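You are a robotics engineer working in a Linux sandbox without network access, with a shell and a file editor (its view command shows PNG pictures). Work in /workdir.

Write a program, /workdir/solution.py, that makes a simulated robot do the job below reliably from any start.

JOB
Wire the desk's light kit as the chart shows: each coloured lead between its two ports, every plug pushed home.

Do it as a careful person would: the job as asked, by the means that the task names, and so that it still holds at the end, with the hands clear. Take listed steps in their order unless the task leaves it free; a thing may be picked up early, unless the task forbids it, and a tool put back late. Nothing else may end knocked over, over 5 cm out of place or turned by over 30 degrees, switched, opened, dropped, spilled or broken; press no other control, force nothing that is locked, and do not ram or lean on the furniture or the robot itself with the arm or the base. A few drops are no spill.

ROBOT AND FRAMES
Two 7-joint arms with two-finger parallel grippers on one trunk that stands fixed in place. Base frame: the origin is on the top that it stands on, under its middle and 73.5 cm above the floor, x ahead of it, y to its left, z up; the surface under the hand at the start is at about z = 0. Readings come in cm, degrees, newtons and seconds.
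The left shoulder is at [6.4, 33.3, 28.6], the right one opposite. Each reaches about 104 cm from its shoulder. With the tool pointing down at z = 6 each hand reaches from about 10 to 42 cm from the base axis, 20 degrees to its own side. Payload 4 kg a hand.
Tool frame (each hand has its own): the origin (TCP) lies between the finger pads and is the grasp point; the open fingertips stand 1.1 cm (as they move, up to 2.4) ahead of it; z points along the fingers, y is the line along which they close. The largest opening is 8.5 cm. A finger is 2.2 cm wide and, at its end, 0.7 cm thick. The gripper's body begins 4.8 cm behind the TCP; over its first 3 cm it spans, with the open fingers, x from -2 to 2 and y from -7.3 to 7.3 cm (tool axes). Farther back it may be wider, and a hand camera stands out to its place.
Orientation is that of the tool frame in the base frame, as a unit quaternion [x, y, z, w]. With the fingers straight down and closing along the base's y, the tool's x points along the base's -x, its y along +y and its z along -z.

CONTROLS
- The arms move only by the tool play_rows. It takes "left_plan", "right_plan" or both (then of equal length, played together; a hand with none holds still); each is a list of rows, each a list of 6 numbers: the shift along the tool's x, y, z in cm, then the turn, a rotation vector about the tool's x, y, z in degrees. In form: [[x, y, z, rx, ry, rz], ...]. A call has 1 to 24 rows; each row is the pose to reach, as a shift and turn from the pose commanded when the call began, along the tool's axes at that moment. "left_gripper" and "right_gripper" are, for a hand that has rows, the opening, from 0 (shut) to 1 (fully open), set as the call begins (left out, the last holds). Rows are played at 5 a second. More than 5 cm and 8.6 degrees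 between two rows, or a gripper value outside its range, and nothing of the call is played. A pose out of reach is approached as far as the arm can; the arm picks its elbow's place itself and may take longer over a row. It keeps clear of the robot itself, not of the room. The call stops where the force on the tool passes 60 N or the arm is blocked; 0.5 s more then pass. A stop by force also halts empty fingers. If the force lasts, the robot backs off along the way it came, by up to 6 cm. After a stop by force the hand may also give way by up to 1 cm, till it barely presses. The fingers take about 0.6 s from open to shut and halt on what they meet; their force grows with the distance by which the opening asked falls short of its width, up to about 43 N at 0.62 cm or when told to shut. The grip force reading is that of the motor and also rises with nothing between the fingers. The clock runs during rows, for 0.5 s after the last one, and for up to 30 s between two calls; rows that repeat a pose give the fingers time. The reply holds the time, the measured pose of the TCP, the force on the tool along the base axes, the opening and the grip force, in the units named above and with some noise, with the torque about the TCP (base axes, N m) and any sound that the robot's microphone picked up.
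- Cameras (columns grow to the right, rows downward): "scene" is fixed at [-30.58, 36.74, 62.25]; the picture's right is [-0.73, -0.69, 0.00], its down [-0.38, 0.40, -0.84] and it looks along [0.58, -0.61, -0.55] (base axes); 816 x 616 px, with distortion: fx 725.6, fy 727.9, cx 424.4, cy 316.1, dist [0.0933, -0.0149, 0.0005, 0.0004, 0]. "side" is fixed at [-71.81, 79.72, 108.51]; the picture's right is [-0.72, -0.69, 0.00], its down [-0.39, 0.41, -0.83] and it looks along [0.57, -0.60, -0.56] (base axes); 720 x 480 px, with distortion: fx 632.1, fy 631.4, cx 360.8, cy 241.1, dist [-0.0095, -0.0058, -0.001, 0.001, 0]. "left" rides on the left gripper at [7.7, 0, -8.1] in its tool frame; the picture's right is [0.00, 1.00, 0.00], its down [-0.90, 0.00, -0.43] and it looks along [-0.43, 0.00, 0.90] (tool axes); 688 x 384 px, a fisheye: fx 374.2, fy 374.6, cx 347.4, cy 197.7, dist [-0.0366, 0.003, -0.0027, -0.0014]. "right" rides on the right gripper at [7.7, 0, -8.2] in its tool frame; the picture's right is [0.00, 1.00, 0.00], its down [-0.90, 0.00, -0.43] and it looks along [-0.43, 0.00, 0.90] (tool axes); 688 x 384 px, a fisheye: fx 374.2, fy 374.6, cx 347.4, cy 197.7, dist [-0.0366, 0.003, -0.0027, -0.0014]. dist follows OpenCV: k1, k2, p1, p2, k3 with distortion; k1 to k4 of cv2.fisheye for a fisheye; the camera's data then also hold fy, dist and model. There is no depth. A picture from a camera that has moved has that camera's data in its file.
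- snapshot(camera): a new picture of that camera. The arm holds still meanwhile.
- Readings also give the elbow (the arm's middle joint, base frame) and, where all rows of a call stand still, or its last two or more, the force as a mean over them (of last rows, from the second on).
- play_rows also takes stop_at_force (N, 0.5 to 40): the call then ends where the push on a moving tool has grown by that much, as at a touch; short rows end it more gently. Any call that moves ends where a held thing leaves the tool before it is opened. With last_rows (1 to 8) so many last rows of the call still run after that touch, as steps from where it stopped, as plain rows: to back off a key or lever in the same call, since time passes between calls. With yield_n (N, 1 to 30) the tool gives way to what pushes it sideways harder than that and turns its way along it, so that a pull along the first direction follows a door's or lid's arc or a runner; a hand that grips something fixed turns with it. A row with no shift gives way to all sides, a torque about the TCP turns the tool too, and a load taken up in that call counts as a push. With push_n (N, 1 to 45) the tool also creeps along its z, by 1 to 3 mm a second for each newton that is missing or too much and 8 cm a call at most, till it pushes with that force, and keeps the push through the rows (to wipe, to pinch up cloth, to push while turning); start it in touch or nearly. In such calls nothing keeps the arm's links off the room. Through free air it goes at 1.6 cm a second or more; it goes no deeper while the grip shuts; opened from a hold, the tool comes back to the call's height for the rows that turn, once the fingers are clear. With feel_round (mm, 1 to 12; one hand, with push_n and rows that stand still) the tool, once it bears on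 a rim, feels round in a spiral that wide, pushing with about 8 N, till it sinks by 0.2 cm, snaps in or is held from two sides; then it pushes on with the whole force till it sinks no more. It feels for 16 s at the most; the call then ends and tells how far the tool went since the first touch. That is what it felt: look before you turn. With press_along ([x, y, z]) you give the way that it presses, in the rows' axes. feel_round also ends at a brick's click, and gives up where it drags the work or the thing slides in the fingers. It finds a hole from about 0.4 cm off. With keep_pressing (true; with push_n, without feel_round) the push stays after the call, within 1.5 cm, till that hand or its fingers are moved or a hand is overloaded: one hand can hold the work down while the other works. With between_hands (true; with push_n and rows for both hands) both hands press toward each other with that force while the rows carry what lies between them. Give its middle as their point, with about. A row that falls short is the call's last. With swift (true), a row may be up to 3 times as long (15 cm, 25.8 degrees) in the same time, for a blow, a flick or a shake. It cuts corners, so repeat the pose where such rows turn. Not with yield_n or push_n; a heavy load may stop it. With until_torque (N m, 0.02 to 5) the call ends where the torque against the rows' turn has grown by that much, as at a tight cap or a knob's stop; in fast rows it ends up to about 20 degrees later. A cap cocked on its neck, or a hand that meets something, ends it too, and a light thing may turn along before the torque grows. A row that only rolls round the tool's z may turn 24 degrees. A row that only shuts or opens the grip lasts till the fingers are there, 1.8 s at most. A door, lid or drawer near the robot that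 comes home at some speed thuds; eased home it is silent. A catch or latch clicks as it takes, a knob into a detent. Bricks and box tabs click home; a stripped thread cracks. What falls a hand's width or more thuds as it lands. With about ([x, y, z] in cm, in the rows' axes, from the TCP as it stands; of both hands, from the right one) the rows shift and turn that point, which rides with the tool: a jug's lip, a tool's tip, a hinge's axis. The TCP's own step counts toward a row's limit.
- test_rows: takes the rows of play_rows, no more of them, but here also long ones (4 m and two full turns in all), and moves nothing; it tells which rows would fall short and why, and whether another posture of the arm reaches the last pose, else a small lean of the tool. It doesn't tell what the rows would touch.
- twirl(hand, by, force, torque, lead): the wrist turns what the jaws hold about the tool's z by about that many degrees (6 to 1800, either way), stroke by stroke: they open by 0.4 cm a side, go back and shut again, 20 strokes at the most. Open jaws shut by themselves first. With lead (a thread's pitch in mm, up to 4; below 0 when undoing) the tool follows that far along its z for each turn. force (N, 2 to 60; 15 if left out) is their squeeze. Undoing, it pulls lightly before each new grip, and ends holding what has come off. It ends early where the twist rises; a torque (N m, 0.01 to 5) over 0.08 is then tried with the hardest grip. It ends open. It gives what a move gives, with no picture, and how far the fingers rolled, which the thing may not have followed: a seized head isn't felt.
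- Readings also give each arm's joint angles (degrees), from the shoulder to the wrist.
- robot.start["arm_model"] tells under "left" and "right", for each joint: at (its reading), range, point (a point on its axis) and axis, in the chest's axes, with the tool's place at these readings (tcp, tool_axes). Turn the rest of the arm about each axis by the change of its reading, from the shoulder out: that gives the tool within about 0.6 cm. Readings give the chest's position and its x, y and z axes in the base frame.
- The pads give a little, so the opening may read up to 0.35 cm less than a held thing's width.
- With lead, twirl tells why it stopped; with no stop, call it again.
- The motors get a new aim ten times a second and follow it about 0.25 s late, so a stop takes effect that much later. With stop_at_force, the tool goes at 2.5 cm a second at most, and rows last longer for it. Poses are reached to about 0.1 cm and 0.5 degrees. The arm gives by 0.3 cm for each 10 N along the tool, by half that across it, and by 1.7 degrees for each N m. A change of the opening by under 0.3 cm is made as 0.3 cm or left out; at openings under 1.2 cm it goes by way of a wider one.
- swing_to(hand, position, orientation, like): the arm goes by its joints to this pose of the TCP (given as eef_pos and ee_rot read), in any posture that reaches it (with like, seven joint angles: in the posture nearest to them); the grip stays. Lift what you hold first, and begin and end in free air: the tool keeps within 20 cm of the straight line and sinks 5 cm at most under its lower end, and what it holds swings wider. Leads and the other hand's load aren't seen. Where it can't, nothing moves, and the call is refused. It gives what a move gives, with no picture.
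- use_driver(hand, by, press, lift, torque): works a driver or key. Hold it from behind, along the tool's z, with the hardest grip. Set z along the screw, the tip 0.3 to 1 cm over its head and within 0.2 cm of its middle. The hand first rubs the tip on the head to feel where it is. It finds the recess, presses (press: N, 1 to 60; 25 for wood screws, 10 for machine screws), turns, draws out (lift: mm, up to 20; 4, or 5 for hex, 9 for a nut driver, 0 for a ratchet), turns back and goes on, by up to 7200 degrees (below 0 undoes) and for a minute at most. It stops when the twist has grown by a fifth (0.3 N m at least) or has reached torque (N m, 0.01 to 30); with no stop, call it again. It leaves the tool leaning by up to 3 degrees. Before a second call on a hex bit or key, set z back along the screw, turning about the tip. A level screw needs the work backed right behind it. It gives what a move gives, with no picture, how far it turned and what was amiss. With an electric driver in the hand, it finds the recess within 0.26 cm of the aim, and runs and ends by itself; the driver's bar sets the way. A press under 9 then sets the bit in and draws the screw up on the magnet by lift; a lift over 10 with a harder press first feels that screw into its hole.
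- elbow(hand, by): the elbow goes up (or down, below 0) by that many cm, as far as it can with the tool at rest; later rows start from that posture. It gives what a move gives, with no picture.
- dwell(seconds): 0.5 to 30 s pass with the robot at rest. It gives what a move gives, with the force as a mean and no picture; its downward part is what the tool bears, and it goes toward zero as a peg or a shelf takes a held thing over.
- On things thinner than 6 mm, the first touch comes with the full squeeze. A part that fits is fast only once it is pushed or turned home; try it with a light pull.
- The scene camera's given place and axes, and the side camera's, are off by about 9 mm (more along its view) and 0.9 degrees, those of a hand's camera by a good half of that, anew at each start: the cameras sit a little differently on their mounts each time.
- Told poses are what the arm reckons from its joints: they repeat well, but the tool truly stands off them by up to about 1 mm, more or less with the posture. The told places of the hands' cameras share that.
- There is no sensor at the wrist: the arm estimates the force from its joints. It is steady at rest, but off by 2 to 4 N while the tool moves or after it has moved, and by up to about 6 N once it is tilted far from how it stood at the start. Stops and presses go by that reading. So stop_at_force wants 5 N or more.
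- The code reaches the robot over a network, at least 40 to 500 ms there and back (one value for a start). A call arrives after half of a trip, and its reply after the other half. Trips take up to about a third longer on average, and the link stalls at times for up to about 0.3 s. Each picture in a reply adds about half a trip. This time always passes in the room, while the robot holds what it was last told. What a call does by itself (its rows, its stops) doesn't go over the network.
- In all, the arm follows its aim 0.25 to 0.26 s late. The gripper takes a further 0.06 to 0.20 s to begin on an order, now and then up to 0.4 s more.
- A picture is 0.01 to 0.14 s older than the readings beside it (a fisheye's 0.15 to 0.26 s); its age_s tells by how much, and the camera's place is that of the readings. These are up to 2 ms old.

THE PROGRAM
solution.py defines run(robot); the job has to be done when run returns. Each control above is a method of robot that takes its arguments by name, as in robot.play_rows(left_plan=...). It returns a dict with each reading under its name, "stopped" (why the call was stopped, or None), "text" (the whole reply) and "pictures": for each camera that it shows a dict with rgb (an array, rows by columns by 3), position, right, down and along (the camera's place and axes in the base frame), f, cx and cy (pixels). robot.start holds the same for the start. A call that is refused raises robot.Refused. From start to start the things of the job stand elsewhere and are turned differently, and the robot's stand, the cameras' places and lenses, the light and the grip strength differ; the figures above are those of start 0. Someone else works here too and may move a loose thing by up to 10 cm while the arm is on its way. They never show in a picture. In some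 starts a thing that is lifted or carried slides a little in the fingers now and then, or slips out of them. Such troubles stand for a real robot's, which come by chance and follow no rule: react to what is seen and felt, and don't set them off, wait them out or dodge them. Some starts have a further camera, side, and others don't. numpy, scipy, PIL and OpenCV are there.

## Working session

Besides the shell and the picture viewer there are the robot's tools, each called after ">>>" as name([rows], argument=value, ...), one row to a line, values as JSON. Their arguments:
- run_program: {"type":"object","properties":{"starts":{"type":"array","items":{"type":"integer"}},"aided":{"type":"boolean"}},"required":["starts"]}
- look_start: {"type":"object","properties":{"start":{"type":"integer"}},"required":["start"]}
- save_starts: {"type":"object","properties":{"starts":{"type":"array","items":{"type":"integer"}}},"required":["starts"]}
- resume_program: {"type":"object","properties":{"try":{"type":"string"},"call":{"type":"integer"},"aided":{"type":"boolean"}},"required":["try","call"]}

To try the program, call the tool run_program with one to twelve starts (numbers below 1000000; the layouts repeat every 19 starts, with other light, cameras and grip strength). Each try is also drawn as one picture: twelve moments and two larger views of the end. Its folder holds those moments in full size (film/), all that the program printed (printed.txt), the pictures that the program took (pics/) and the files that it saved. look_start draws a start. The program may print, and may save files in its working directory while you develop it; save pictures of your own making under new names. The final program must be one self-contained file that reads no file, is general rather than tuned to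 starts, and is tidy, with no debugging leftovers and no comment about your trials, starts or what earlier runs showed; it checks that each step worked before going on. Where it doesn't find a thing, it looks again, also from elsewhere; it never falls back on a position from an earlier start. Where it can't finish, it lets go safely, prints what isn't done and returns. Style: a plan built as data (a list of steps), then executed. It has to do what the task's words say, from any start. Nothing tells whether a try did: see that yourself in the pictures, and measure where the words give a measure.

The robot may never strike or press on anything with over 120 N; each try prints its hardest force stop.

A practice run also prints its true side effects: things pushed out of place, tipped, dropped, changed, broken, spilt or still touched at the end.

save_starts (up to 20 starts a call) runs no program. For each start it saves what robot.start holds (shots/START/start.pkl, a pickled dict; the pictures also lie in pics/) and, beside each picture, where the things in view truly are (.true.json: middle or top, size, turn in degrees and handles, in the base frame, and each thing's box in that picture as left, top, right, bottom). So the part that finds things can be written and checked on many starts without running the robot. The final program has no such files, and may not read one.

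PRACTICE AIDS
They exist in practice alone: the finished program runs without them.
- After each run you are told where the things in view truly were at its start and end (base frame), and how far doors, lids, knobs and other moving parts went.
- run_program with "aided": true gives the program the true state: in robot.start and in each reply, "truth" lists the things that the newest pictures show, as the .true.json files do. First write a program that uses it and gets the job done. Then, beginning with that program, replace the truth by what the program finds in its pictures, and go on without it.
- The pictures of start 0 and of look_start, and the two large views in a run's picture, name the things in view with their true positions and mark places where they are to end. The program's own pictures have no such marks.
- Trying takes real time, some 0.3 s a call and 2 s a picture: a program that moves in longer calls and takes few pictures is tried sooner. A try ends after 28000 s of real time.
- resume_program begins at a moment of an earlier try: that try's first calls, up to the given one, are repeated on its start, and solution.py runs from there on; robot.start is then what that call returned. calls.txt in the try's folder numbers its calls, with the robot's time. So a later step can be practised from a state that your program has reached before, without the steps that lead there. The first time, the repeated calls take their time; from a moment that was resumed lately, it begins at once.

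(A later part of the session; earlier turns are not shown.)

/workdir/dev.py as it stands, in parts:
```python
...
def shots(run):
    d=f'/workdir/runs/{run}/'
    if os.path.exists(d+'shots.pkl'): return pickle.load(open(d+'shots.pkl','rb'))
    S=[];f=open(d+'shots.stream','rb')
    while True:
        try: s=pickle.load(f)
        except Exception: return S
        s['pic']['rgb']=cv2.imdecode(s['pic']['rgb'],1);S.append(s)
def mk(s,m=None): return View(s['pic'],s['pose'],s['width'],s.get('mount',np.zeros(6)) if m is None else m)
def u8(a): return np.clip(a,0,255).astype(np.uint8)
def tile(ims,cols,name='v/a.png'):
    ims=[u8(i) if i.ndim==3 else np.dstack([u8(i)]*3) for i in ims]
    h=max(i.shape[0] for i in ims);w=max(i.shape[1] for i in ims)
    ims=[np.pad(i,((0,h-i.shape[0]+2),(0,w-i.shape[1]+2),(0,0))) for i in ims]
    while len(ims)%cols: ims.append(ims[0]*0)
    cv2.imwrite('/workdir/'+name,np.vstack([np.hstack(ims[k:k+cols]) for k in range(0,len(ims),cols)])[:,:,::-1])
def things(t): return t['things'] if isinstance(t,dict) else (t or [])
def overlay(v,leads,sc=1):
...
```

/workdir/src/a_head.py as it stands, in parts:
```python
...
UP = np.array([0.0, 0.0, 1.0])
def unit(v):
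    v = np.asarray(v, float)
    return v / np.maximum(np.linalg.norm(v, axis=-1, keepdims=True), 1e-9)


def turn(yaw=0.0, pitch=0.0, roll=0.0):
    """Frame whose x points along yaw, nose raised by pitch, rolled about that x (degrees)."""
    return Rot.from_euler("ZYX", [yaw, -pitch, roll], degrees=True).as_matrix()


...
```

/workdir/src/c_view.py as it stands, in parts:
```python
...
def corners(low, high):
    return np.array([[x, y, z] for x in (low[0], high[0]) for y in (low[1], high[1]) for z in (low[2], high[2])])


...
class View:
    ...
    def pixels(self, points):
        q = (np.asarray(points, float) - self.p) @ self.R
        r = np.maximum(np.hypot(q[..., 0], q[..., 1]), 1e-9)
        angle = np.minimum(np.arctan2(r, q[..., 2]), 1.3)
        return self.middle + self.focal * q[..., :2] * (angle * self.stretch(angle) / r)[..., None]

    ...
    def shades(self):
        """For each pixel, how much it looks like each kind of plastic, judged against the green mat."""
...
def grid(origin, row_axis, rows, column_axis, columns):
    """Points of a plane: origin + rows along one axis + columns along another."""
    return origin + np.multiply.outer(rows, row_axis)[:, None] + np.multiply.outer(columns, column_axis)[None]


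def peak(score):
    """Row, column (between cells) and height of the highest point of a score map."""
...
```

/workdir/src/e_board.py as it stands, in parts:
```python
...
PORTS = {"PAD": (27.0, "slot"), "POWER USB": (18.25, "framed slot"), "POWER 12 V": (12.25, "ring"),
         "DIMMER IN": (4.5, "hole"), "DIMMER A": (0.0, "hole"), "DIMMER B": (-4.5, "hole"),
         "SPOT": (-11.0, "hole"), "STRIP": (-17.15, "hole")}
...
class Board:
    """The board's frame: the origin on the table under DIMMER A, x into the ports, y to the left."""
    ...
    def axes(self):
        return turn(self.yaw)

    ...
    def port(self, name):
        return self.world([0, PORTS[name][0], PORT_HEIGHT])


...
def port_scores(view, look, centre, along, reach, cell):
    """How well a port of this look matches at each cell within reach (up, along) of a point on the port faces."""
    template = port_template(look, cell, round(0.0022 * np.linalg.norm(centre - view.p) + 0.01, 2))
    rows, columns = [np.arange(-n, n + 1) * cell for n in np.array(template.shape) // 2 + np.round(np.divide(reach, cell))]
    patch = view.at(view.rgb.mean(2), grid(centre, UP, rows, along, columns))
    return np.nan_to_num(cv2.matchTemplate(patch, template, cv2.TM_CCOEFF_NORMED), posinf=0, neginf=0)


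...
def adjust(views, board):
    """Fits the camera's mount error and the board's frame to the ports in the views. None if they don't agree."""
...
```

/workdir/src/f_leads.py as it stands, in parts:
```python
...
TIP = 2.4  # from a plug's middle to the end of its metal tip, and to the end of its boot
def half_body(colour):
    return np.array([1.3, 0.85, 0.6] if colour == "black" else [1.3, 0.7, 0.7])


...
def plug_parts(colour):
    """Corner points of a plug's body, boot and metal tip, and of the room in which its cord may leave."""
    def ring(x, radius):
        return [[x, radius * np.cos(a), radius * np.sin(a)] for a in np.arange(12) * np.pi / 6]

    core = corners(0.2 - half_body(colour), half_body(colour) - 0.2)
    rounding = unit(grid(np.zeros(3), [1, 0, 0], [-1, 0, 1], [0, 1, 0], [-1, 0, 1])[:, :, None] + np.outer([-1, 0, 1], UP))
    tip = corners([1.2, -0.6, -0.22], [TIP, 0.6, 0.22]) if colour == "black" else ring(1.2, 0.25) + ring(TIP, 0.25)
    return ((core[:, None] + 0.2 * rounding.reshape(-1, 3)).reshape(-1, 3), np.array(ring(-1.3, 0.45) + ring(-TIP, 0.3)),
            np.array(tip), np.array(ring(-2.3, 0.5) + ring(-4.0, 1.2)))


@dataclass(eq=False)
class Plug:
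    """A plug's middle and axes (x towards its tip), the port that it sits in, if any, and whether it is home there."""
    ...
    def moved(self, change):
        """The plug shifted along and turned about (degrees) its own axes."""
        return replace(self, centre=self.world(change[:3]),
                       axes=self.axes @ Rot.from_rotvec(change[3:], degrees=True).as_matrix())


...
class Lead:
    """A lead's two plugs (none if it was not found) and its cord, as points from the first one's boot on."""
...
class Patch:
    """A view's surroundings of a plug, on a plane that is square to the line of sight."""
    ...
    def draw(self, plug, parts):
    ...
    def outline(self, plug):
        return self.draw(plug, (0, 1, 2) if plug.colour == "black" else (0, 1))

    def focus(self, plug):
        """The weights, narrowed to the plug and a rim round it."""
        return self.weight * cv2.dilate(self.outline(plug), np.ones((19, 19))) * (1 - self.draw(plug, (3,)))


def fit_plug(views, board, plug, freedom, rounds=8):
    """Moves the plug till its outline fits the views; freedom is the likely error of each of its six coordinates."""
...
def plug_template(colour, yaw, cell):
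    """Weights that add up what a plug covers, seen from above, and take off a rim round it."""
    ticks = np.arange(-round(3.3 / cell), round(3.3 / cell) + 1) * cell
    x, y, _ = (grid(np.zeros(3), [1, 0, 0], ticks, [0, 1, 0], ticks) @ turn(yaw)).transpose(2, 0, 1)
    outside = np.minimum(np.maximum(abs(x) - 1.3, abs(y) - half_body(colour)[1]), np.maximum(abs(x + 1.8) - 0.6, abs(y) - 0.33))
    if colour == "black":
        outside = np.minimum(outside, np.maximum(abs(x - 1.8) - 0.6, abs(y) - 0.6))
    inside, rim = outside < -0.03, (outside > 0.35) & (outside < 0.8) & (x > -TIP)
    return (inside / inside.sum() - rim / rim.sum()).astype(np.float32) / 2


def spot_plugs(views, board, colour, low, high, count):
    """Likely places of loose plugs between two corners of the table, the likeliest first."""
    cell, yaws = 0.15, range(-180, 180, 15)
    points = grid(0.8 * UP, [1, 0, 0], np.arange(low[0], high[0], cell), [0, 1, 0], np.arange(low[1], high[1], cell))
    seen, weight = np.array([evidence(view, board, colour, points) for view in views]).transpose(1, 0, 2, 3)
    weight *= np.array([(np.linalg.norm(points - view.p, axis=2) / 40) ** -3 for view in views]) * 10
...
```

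```bash
cd /workdir && cat > t13.py <<'E'
from dev import *
run=sys.argv[1];S=shots(run);ims=[]
for side in('right','left'):
    V=[mk(s,np.zeros(6)) for s in S if s['tag']=='calibrate' and s['side']==side]
    b=Board(*[s for s in S if s['side']=='right' and s['board']][0]['board'])
    m,B=adjust(V,b)
    for v in V:
        im=u8(v.rgb).copy();out=[]
        for n,(_,look) in PORTS.items():
            sc=port_scores(v,look,B.port(n),B.axes[:,1],(.6,.6),.04);i,j,s=peak(sc);out.append('%.2f(%+.2f %+.2f)'%(s,(i-15)*.04,(j-15)*.04))
            cv2.circle(im,tuple(np.round(v.pixels(B.port(n))).astype(int).tolist()),10,(255,0,255),1)
        print(side,v.p,*out);ims.append(im)
tile(ims,3)
E
python t13.py 008_start12
```

```text
adjust 18 0.40166790559485854 1.4159330269602848 [  0.43  -0.29   0.58  -0.01   0.17   0.12  32.39 -31.01   0.44]
right [ 17.09 -11.51  19.21] 0.93(-0.08 +0.09) 0.88(-0.06 +0.05) 0.85(-0.01 +0.04) 0.99(-0.00 +0.07) 0.99(+0.00 +0.05) 0.98(+0.02 +0.04) 0.34(-0.05 +0.10) -1.00(-0.60 -0.60)
right [ 19.19 -47.16  18.21] -1.00(-0.60 -0.60) -1.00(-0.60 -0.60) -1.00(-0.60 -0.32) 0.98(-0.01 +0.02) 0.99(-0.00 +0.01) 0.99(+0.00 +0.00) 0.99(+0.01 -0.02) 0.99(+0.01 +0.01)
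right [ 18.62 -17.14  20.27] 0.97(+0.04 -0.03) 0.83(+0.01 -0.05) 0.84(+0.02 -0.04) 0.99(+0.00 -0.01) 0.99(-0.00 -0.03) 0.99(-0.01 -0.05) 0.98(-0.02 -0.10) 0.28(+0.06 -0.22)
adjust 26 0.36648501073408474 2.589462879713785 [  0.11  -0.22   0.26  -0.5   -1.27   1.71  32.11 -31.35  -2.09]
left [ 17.26 -19.03  19.71] 0.97(-0.00 +0.05) 0.78(+0.02 -0.01) 0.84(+0.03 -0.02) 0.99(+0.01 +0.01) 0.99(+0.02 +0.01) 0.99(+0.02 +0.00) 0.98(+0.02 -0.00) 0.98(+0.02 +0.04)
left [ 17.44 -22.96  19.69] 0.96(-0.00 +0.01) 0.78(-0.01 -0.01) 0.85(-0.02 -0.00) 0.99(-0.02 +0.04) 0.99(-0.03 +0.04) 0.99(-0.03 +0.03) 0.99(-0.04 +0.02) 0.98(-0.05 +0.06)
left [ 19.31 -22.96  18.73] 0.95(+0.01 +0.01) 0.86(+0.02 -0.01) 0.84(+0.03 -0.02) 0.99(+0.02 -0.00) 0.99(+0.02 -0.03) 0.99(+0.01 -0.06) -1.00(-0.60 -0.60) -1.00(-0.60 -0.60)
left [ 21.26 -23.08  19.75] -1.00(-0.60 +0.40) 0.84(+0.02 +0.05) 0.85(-0.02 -0.00) 0.31(+0.01 +0.35) -1.00(-0.60 -0.60) -1.00(-0.60 -0.60) -1.00(-0.60 -0.60) -1.00(-0.60 -0.60)
left [ 21.33 -17.07  19.76] -1.00(-0.60 -0.60) -1.00(-0.60 -0.40) 0.86(-0.23 -0.08) 0.98(-0.26 -0.10) 0.40(-0.27 -0.18) -1.00(+0.60 +0.00) 0.27(-0.44 -0.08) -1.00(-0.60 -0.60)
```

View /workdir/v/a.png

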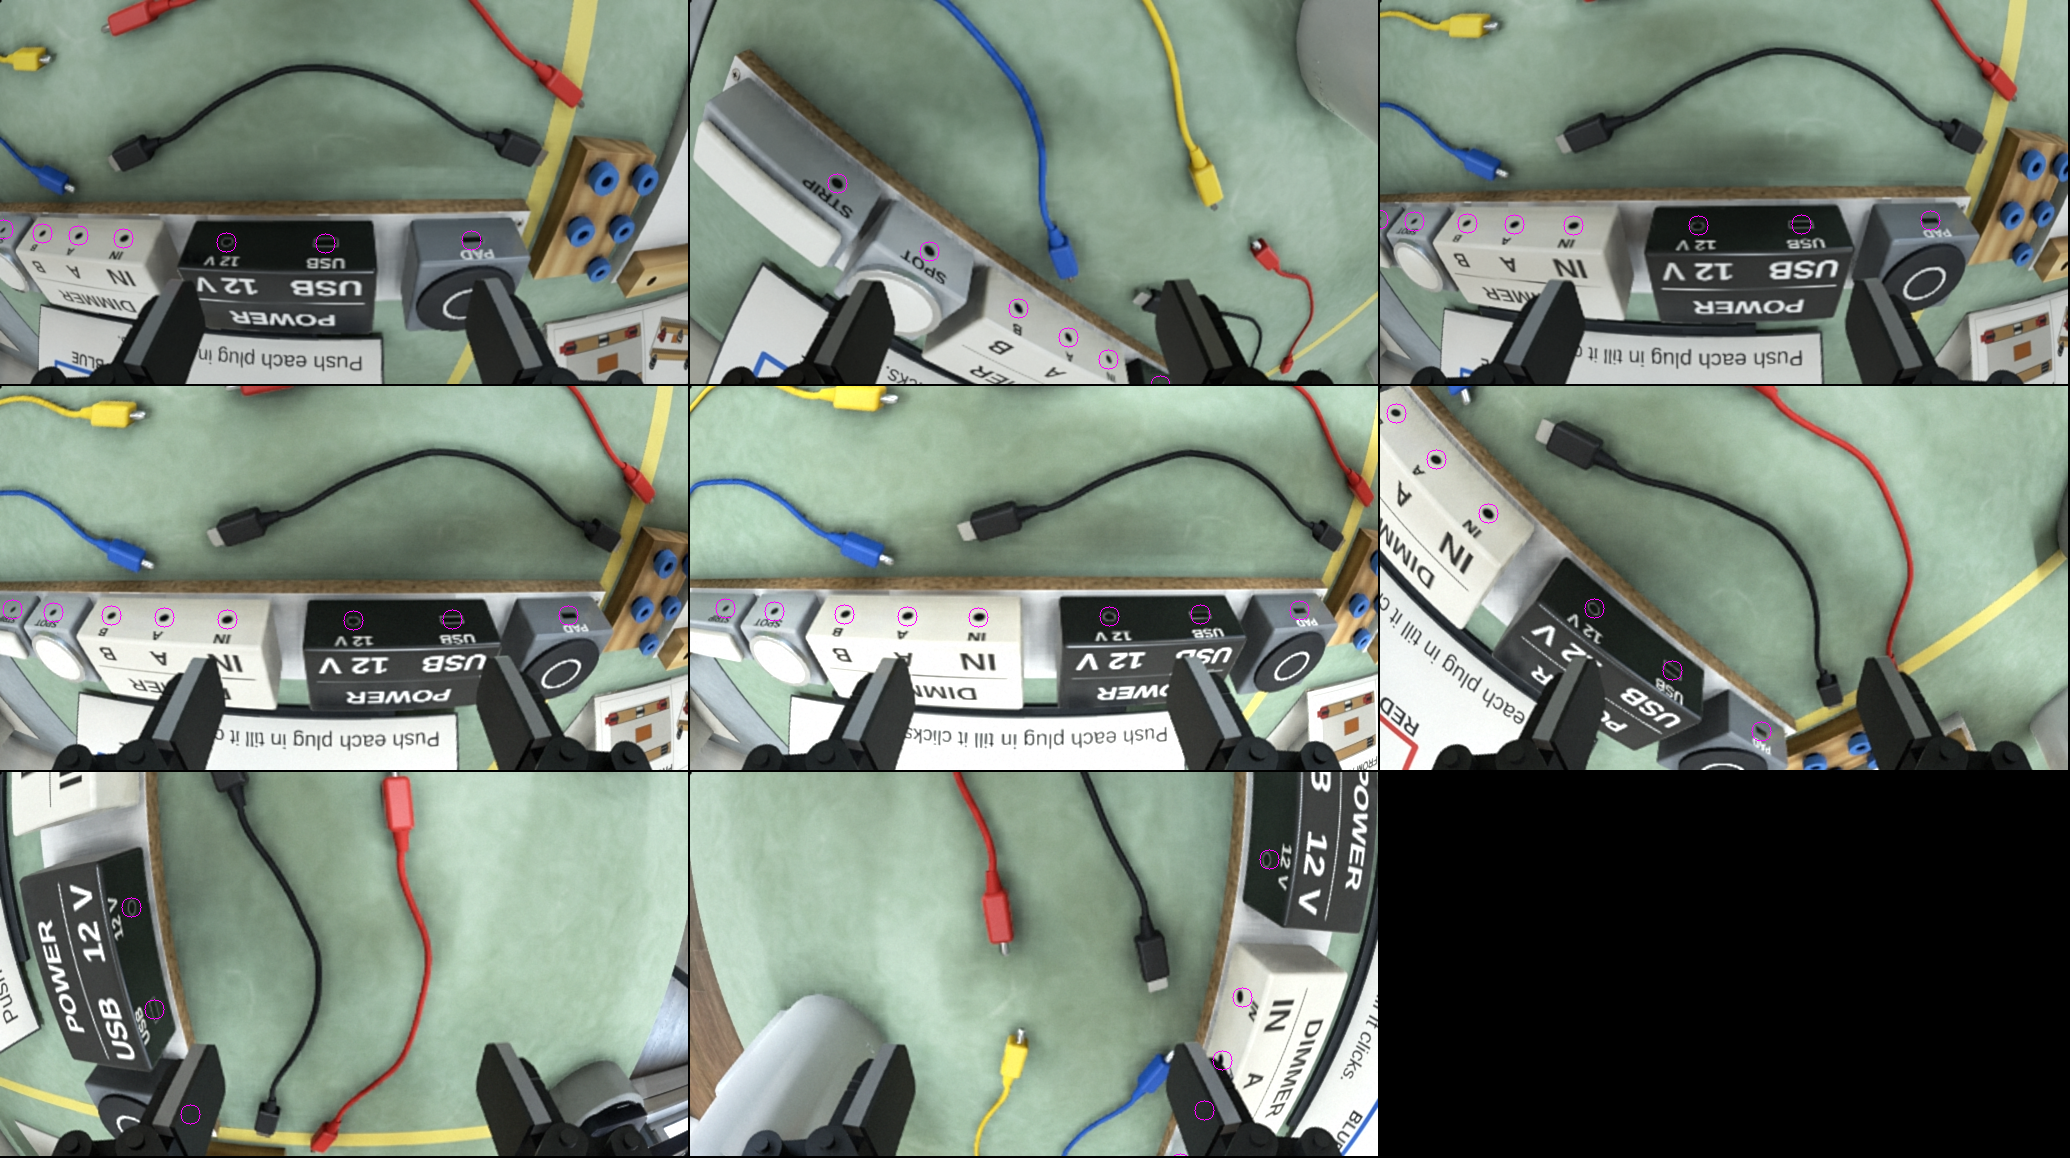

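```bash
cd /workdir && cat > t14.py <<'E'
from dev import *
ims=[]
for run in sys.argv[1:]:
  for i,s in enumerate(shots(run)):
    if s['tag']=='line_up':
        p,R=s['pose'];T=[t for t in things(s['truth']) if 'plug' in t['name']]
        t=min(T,key=lambda t:np.linalg.norm(np.array(t['centre'])-p))
        c=t['name'].split()[0];ctr=np.array(t['centre']);ctr[1]=p[1];ctr[2]=6.3
        pl=Plug(c,ctr,turn(0));v=mk(s);B=Board(*s['board'])
        f=fit_plug([v],B,pl,[.3,0,.15,0,5,0]);print(run,i,c,t['tilt'],f.centre-pl.centre,Rot.from_matrix(f.axes).as_rotvec(degrees=True),round(f.quality,2))
        if len(ims)<16 and (i%2 or c!='black'):
          o=overlay(v,[Lead(c,[pl])],4);cx,cy=(v.pixels(ctr)*4).astype(int)
          ims+=[o[cy-220:cy+220,cx-150:cx+150],cv2.resize(v.shades[c]*255,None,fx=4,fy=4)[cy-220:cy+220,cx-150:cx+150]]
tile(ims,6)
E
python t14.py 008_start12 008_start1 008_start0
```

```text
008_start12 14 yellow 90 [-0.11  0.    0.03] [ 0.  -3.9  0. ] 0.88
008_start12 15 yellow 91 [-0.1   0.   -0.05] [ 0.   -3.81  0.  ] 0.86
008_start12 19 red 91 [ 0.07  0.   -0.03] [ 0.   -3.01  0.  ] 0.94
008_start12 23 blue 90 [ 0.02  0.   -0.04] [ 0.   -3.34  0.  ] 0.92
008_start1 13 black 90 [-0.12  0.   -0.06] [ 0.   -0.71  0.  ] 0.98
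008_start1 17 red 90 [-0.03  0.   -0.  ] [ 0.   -2.68  0.  ] 0.94
008_start0 13 yellow 90 [-0.12  0.   -0.02] [ 0.   -3.36  0.  ] 0.88
008_start0 17 black 90 [-0.17  0.   -0.05] [ 0.   -3.67  0.  ] 0.96
008_start0 21 black 90 [-0.03  0.   -0.07] [ 0.   -4.23  0.  ] 0.95
008_start0 22 black 90 [-0.07  0.   -0.07] [ 0.   -4.65  0.  ] 0.96
008_start0 23 black 90 [-0.08  0.   -0.09] [ 0.   -3.35  0.  ] 0.96
008_start0 27 black 90 [-0.05  0.   -0.04] [ 0.   -4.72  0.  ] 0.95
008_start0 28 black 92 [-0.06  0.   -0.05] [ 0.   -5.04  0.  ] 0.94
008_start0 32 red 90 [-0.07  0.   -0.03] [ 0.   -2.29  0.  ] 0.91
```

View /workdir/v/a.png

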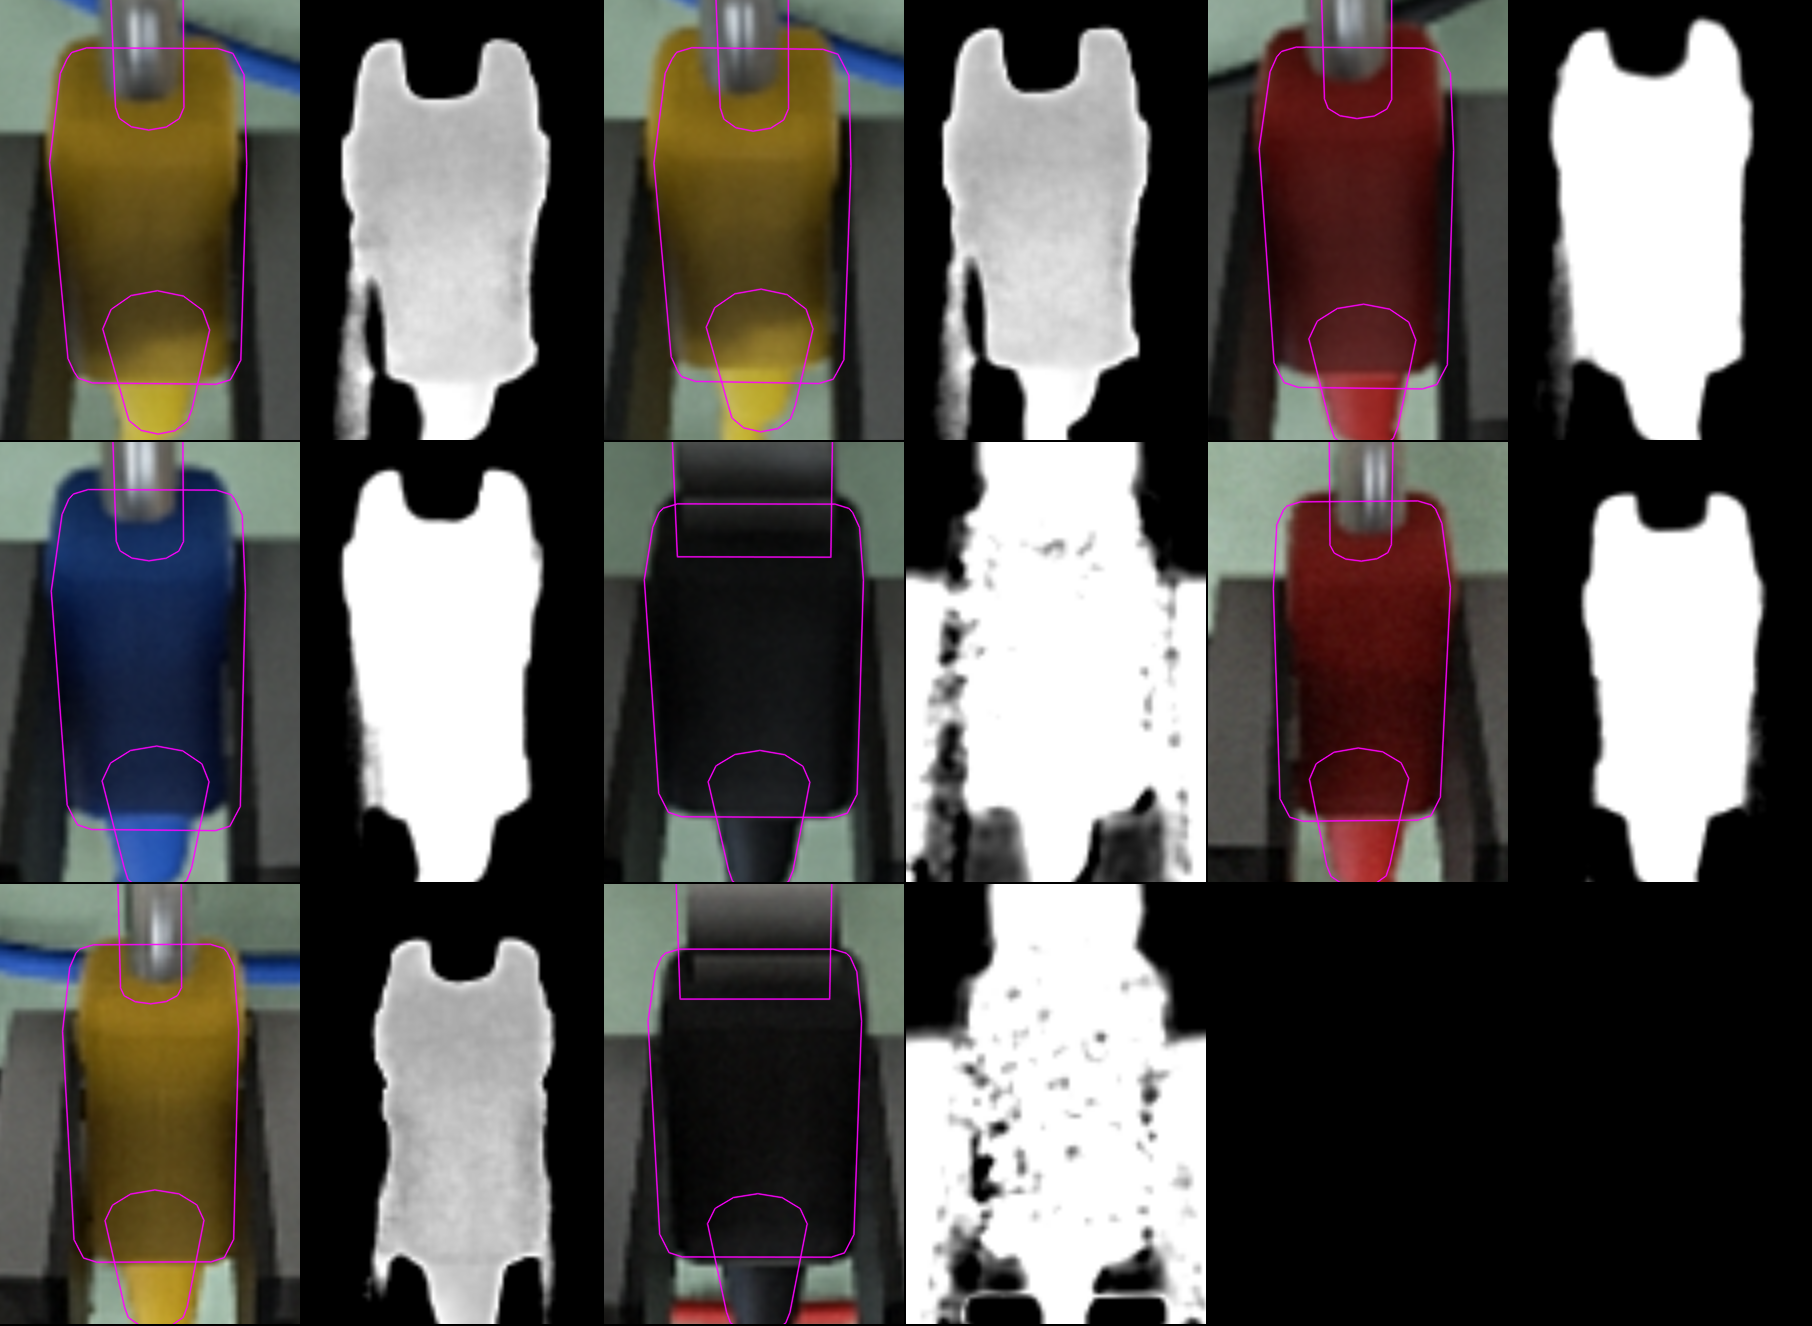

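```bash
cd /workdir && cat > t15.py <<'E'
from dev import *
import dev
from scipy.optimize import minimize
D={'black':[],'col':[]}
for run in ['008_start12','008_start1','008_start0']:
  for i,s in enumerate(shots(run)):
    if s['tag'] in('line_up',) or (s['tag']=='take_aim' and run!='008_start12'):
        p,R=s['pose'];T=[t for t in things(s['truth']) if 'plug' in t['name']]
        t=min(T,key=lambda t:np.linalg.norm((np.array(t['centre'])-p)[:2]))
        c=t['name'].split()[0];ctr=np.array(t['centre'])
        if s['tag']=='line_up':
            if t['tilt']!=90: continue
            ctr[2]=6.28
        pl=Plug(c,ctr,turn(t['yaw']+90));v=mk(s);B=Board(*s['board'])
        D['black' if c=='black' else 'col'].append((s['tag'],pl,Patch(v,B,pl)))
def parts(c,P):
    front,rear,hw,hh,rd,b0,b1,bend,tw,th,tend=P
    def ring(x, radius): return [[x, radius * np.cos(a), radius * np.sin(a)] for a in np.arange(12) * np.pi / 6]
    core=corners(np.array([-rear,-hw,-hh])+rd,np.array([front,hw,hh])-rd)
    rounding = unit(grid(np.zeros(3), [1, 0, 0], [-1, 0, 1], [0, 1, 0], [-1, 0, 1])[:, :, None] + np.outer([-1, 0, 1], UP))
    tip = corners([front, -tw, -th], [tend, tw, th]) if c == "black" else ring(front, tw) + ring(tend, tw)
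    return ((core[:, None] + rd * rounding.reshape(-1, 3)).reshape(-1, 3), np.array(ring(-rear, b0) + ring(-bend, b1)),np.array(tip), np.array(ring(-2.3, 0.5) + ring(-4.0, 1.2)))
for kind,P0,free in(('col',[1.3,1.3,.7,.7,.2,.45,.3,2.4,.25,.25,2.4],[0,1,2,3,4,5,6,8]),('black',[1.3,1.3,.85,.6,.2,.45,.3,2.4,.6,.22,2.4],[0,1,2,4,5,6,8,10])):
    d=D[kind];P0=np.array(P0)
    W=[pa.focus(pl) for _,pl,pa in d]
    def res(x):
        P=P0.copy();P[free]=x[:len(free)];o=x[len(free):].reshape(-1,2);pp=parts(kind,P);dev.plug_parts=lambda c:pp
        r=[]
        for (tag,pl,pa),w,oo in zip(d,W,o):
            q=pl.moved(np.r_[oo,0,0,0,0]);m=pa.outline(q)
            if kind=='col': m=m*(1-pa.draw(q,(2,)))
            r.append((np.sqrt(w)*(pa.seen-m))[w>.01])
        return np.concatenate(r+[o.ravel()/.1*1.5,(P-P0)/.1])
    x=np.r_[P0[free],np.zeros(2*len(d))]
    for it in range(6):
        r=res(x);J=np.array([(res(x+e*.04)-res(x-e*.04))/.08 for e in np.eye(len(x))]).T
        x=x-np.linalg.lstsq(J,r,rcond=None)[0]
    P=P0.copy();P[free]=x[:len(free)];print(kind,len(d),(r**2).sum(),P);print([t[0][0] for t in d],x[len(free):].reshape(-1,2).T)
E
time python t15.py
```

```text
col 8 220.8486014539703 [1.47 1.37 0.69 0.66 0.31 0.48 0.3  2.4  0.27 0.25 2.4 ]
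['l', 'l', 't', 'l', 't', 'l', 't', 'l'] [[-0.02  0.07 -0.   -0.01  0.13 -0.06 -0.04 -0.03]
 [ 0.1   0.06  0.02 -0.03  0.08 -0.   -0.02 -0.06]]
black 10 320.1919678091903 [1.26 1.32 0.79 0.6  0.27 0.43 0.18 2.4  0.59 0.22 2.27]
['t', 'l', 't', 'l', 't', 'l', 'l', 'l', 't', 'l'] [[ 0.02  0.01 -0.09 -0.09 -0.03  0.05  0.01  0.01  0.04  0.  ]
 [-0.03  0.01 -0.04  0.06 -0.01 -0.01 -0.03 -0.03 -0.06 -0.07]]/workdir/t15.py:32: RuntimeWarning: invalid value encountered in sqrt
  r.append((np.sqrt(w)*(pa.seen-m))[w>.01])

real	0m2.359s
user	0m3.745s
sys	0m0.068s
```

```bash
cd /workdir && python - <<'E'
p='src/f_leads.py';s=open(p).read()
a=s.index('    core = corners(0.2 - half_body');b=s.index('@dataclass(eq=False)')
s=s[:a]+'''    if colour == "black":
        low, high, tip = [-1.33, -0.8, -0.6], [1.28, 0.8, 0.6], corners([1.2, -0.6, -0.22], [2.27, 0.6, 0.22])
    else:
        low, high, tip = [-1.37, -0.7, -0.68], [1.46, 0.7, 0.68], np.array(ring(1.46, 0.27) + ring(TIP, 0.27))
    core = corners(np.add(low, 0.28), np.subtract(high, 0.28))
    rounding = unit(np.indices((3, 3, 3)).reshape(3, -1).T - 1)
    return ((core[:, None] + 0.28 * rounding).reshape(-1, 3), np.array(ring(-1.35, 0.46) + ring(-TIP, 0.27)),
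            tip, np.array(ring(-2.3, 0.5) + ring(-4.0, 1.2)))


'''+s[b:]
s=s.replace('''        return self.draw(plug, (0, 1, 2) if plug.colour == "black" else (0, 1))
''','''        """Where the plug's colour should show: a USB tip looks black too, a pin hides what is behind it."""
        if plug.colour == "black":
            return self.draw(plug, (0, 1, 2))
        pin_shows = (self.eye - plug.centre) @ plug.axes[:, 0] > 1.5
        return self.draw(plug, (0, 1)) * (1 - self.draw(plug, (2,)) if pin_shows else 1)
''')
s=s.replace("return np.array([1.3, 0.85, 0.6] if colour == \"black\" else [1.3, 0.7, 0.7])","return np.array([1.3, 0.85, 0.6] if colour == \"black\" else [1.4, 0.7, 0.7])")
open(p,'w').write(s)
E
python t14.py 008_start12 008_start1 008_start0
```

```text
008_start12 14 yellow 90 [-0.02  0.   -0.  ] [ 0.   -0.75  0.  ] 0.93
008_start12 15 yellow 91 [ 0.08  0.   -0.02] [ 0.   -1.48  0.  ] 0.92
008_start12 19 red 91 [ 0.07  0.   -0.07] [ 0.   -0.38  0.  ] 0.98
008_start12 23 blue 90 [ 0.1   0.   -0.01] [ 0.   -0.94  0.  ] 0.96
008_start1 13 black 90 [-0.03  0.   -0.03] [0.   1.54 0.  ] 0.98
008_start1 17 red 90 [-0.03  0.   -0.05] [0. 0. 0.] 0.96
008_start0 13 yellow 90 [-0.08  0.   -0.03] [ 0.  -0.9  0. ] 0.91
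008_start0 17 black 90 [-0.1   0.   -0.02] [ 0.   -0.45  0.  ] 0.96
008_start0 21 black 90 [ 0.04  0.   -0.04] [ 0.   -0.79  0.  ] 0.95
008_start0 22 black 90 [ 0.03  0.   -0.03] [ 0.   -1.06  0.  ] 0.97
008_start0 23 black 90 [-0.01  0.   -0.06] [ 0.   -0.13  0.  ] 0.97
008_start0 27 black 90 [ 0.    0.   -0.03] [ 0.   -0.85  0.  ] 0.96
008_start0 28 black 92 [ 0.02  0.   -0.01] [ 0.   -2.18  0.  ] 0.94
008_start0 32 red 90 [-0.04  0.   -0.03] [ 0.   -0.15  0.  ] 0.92
```

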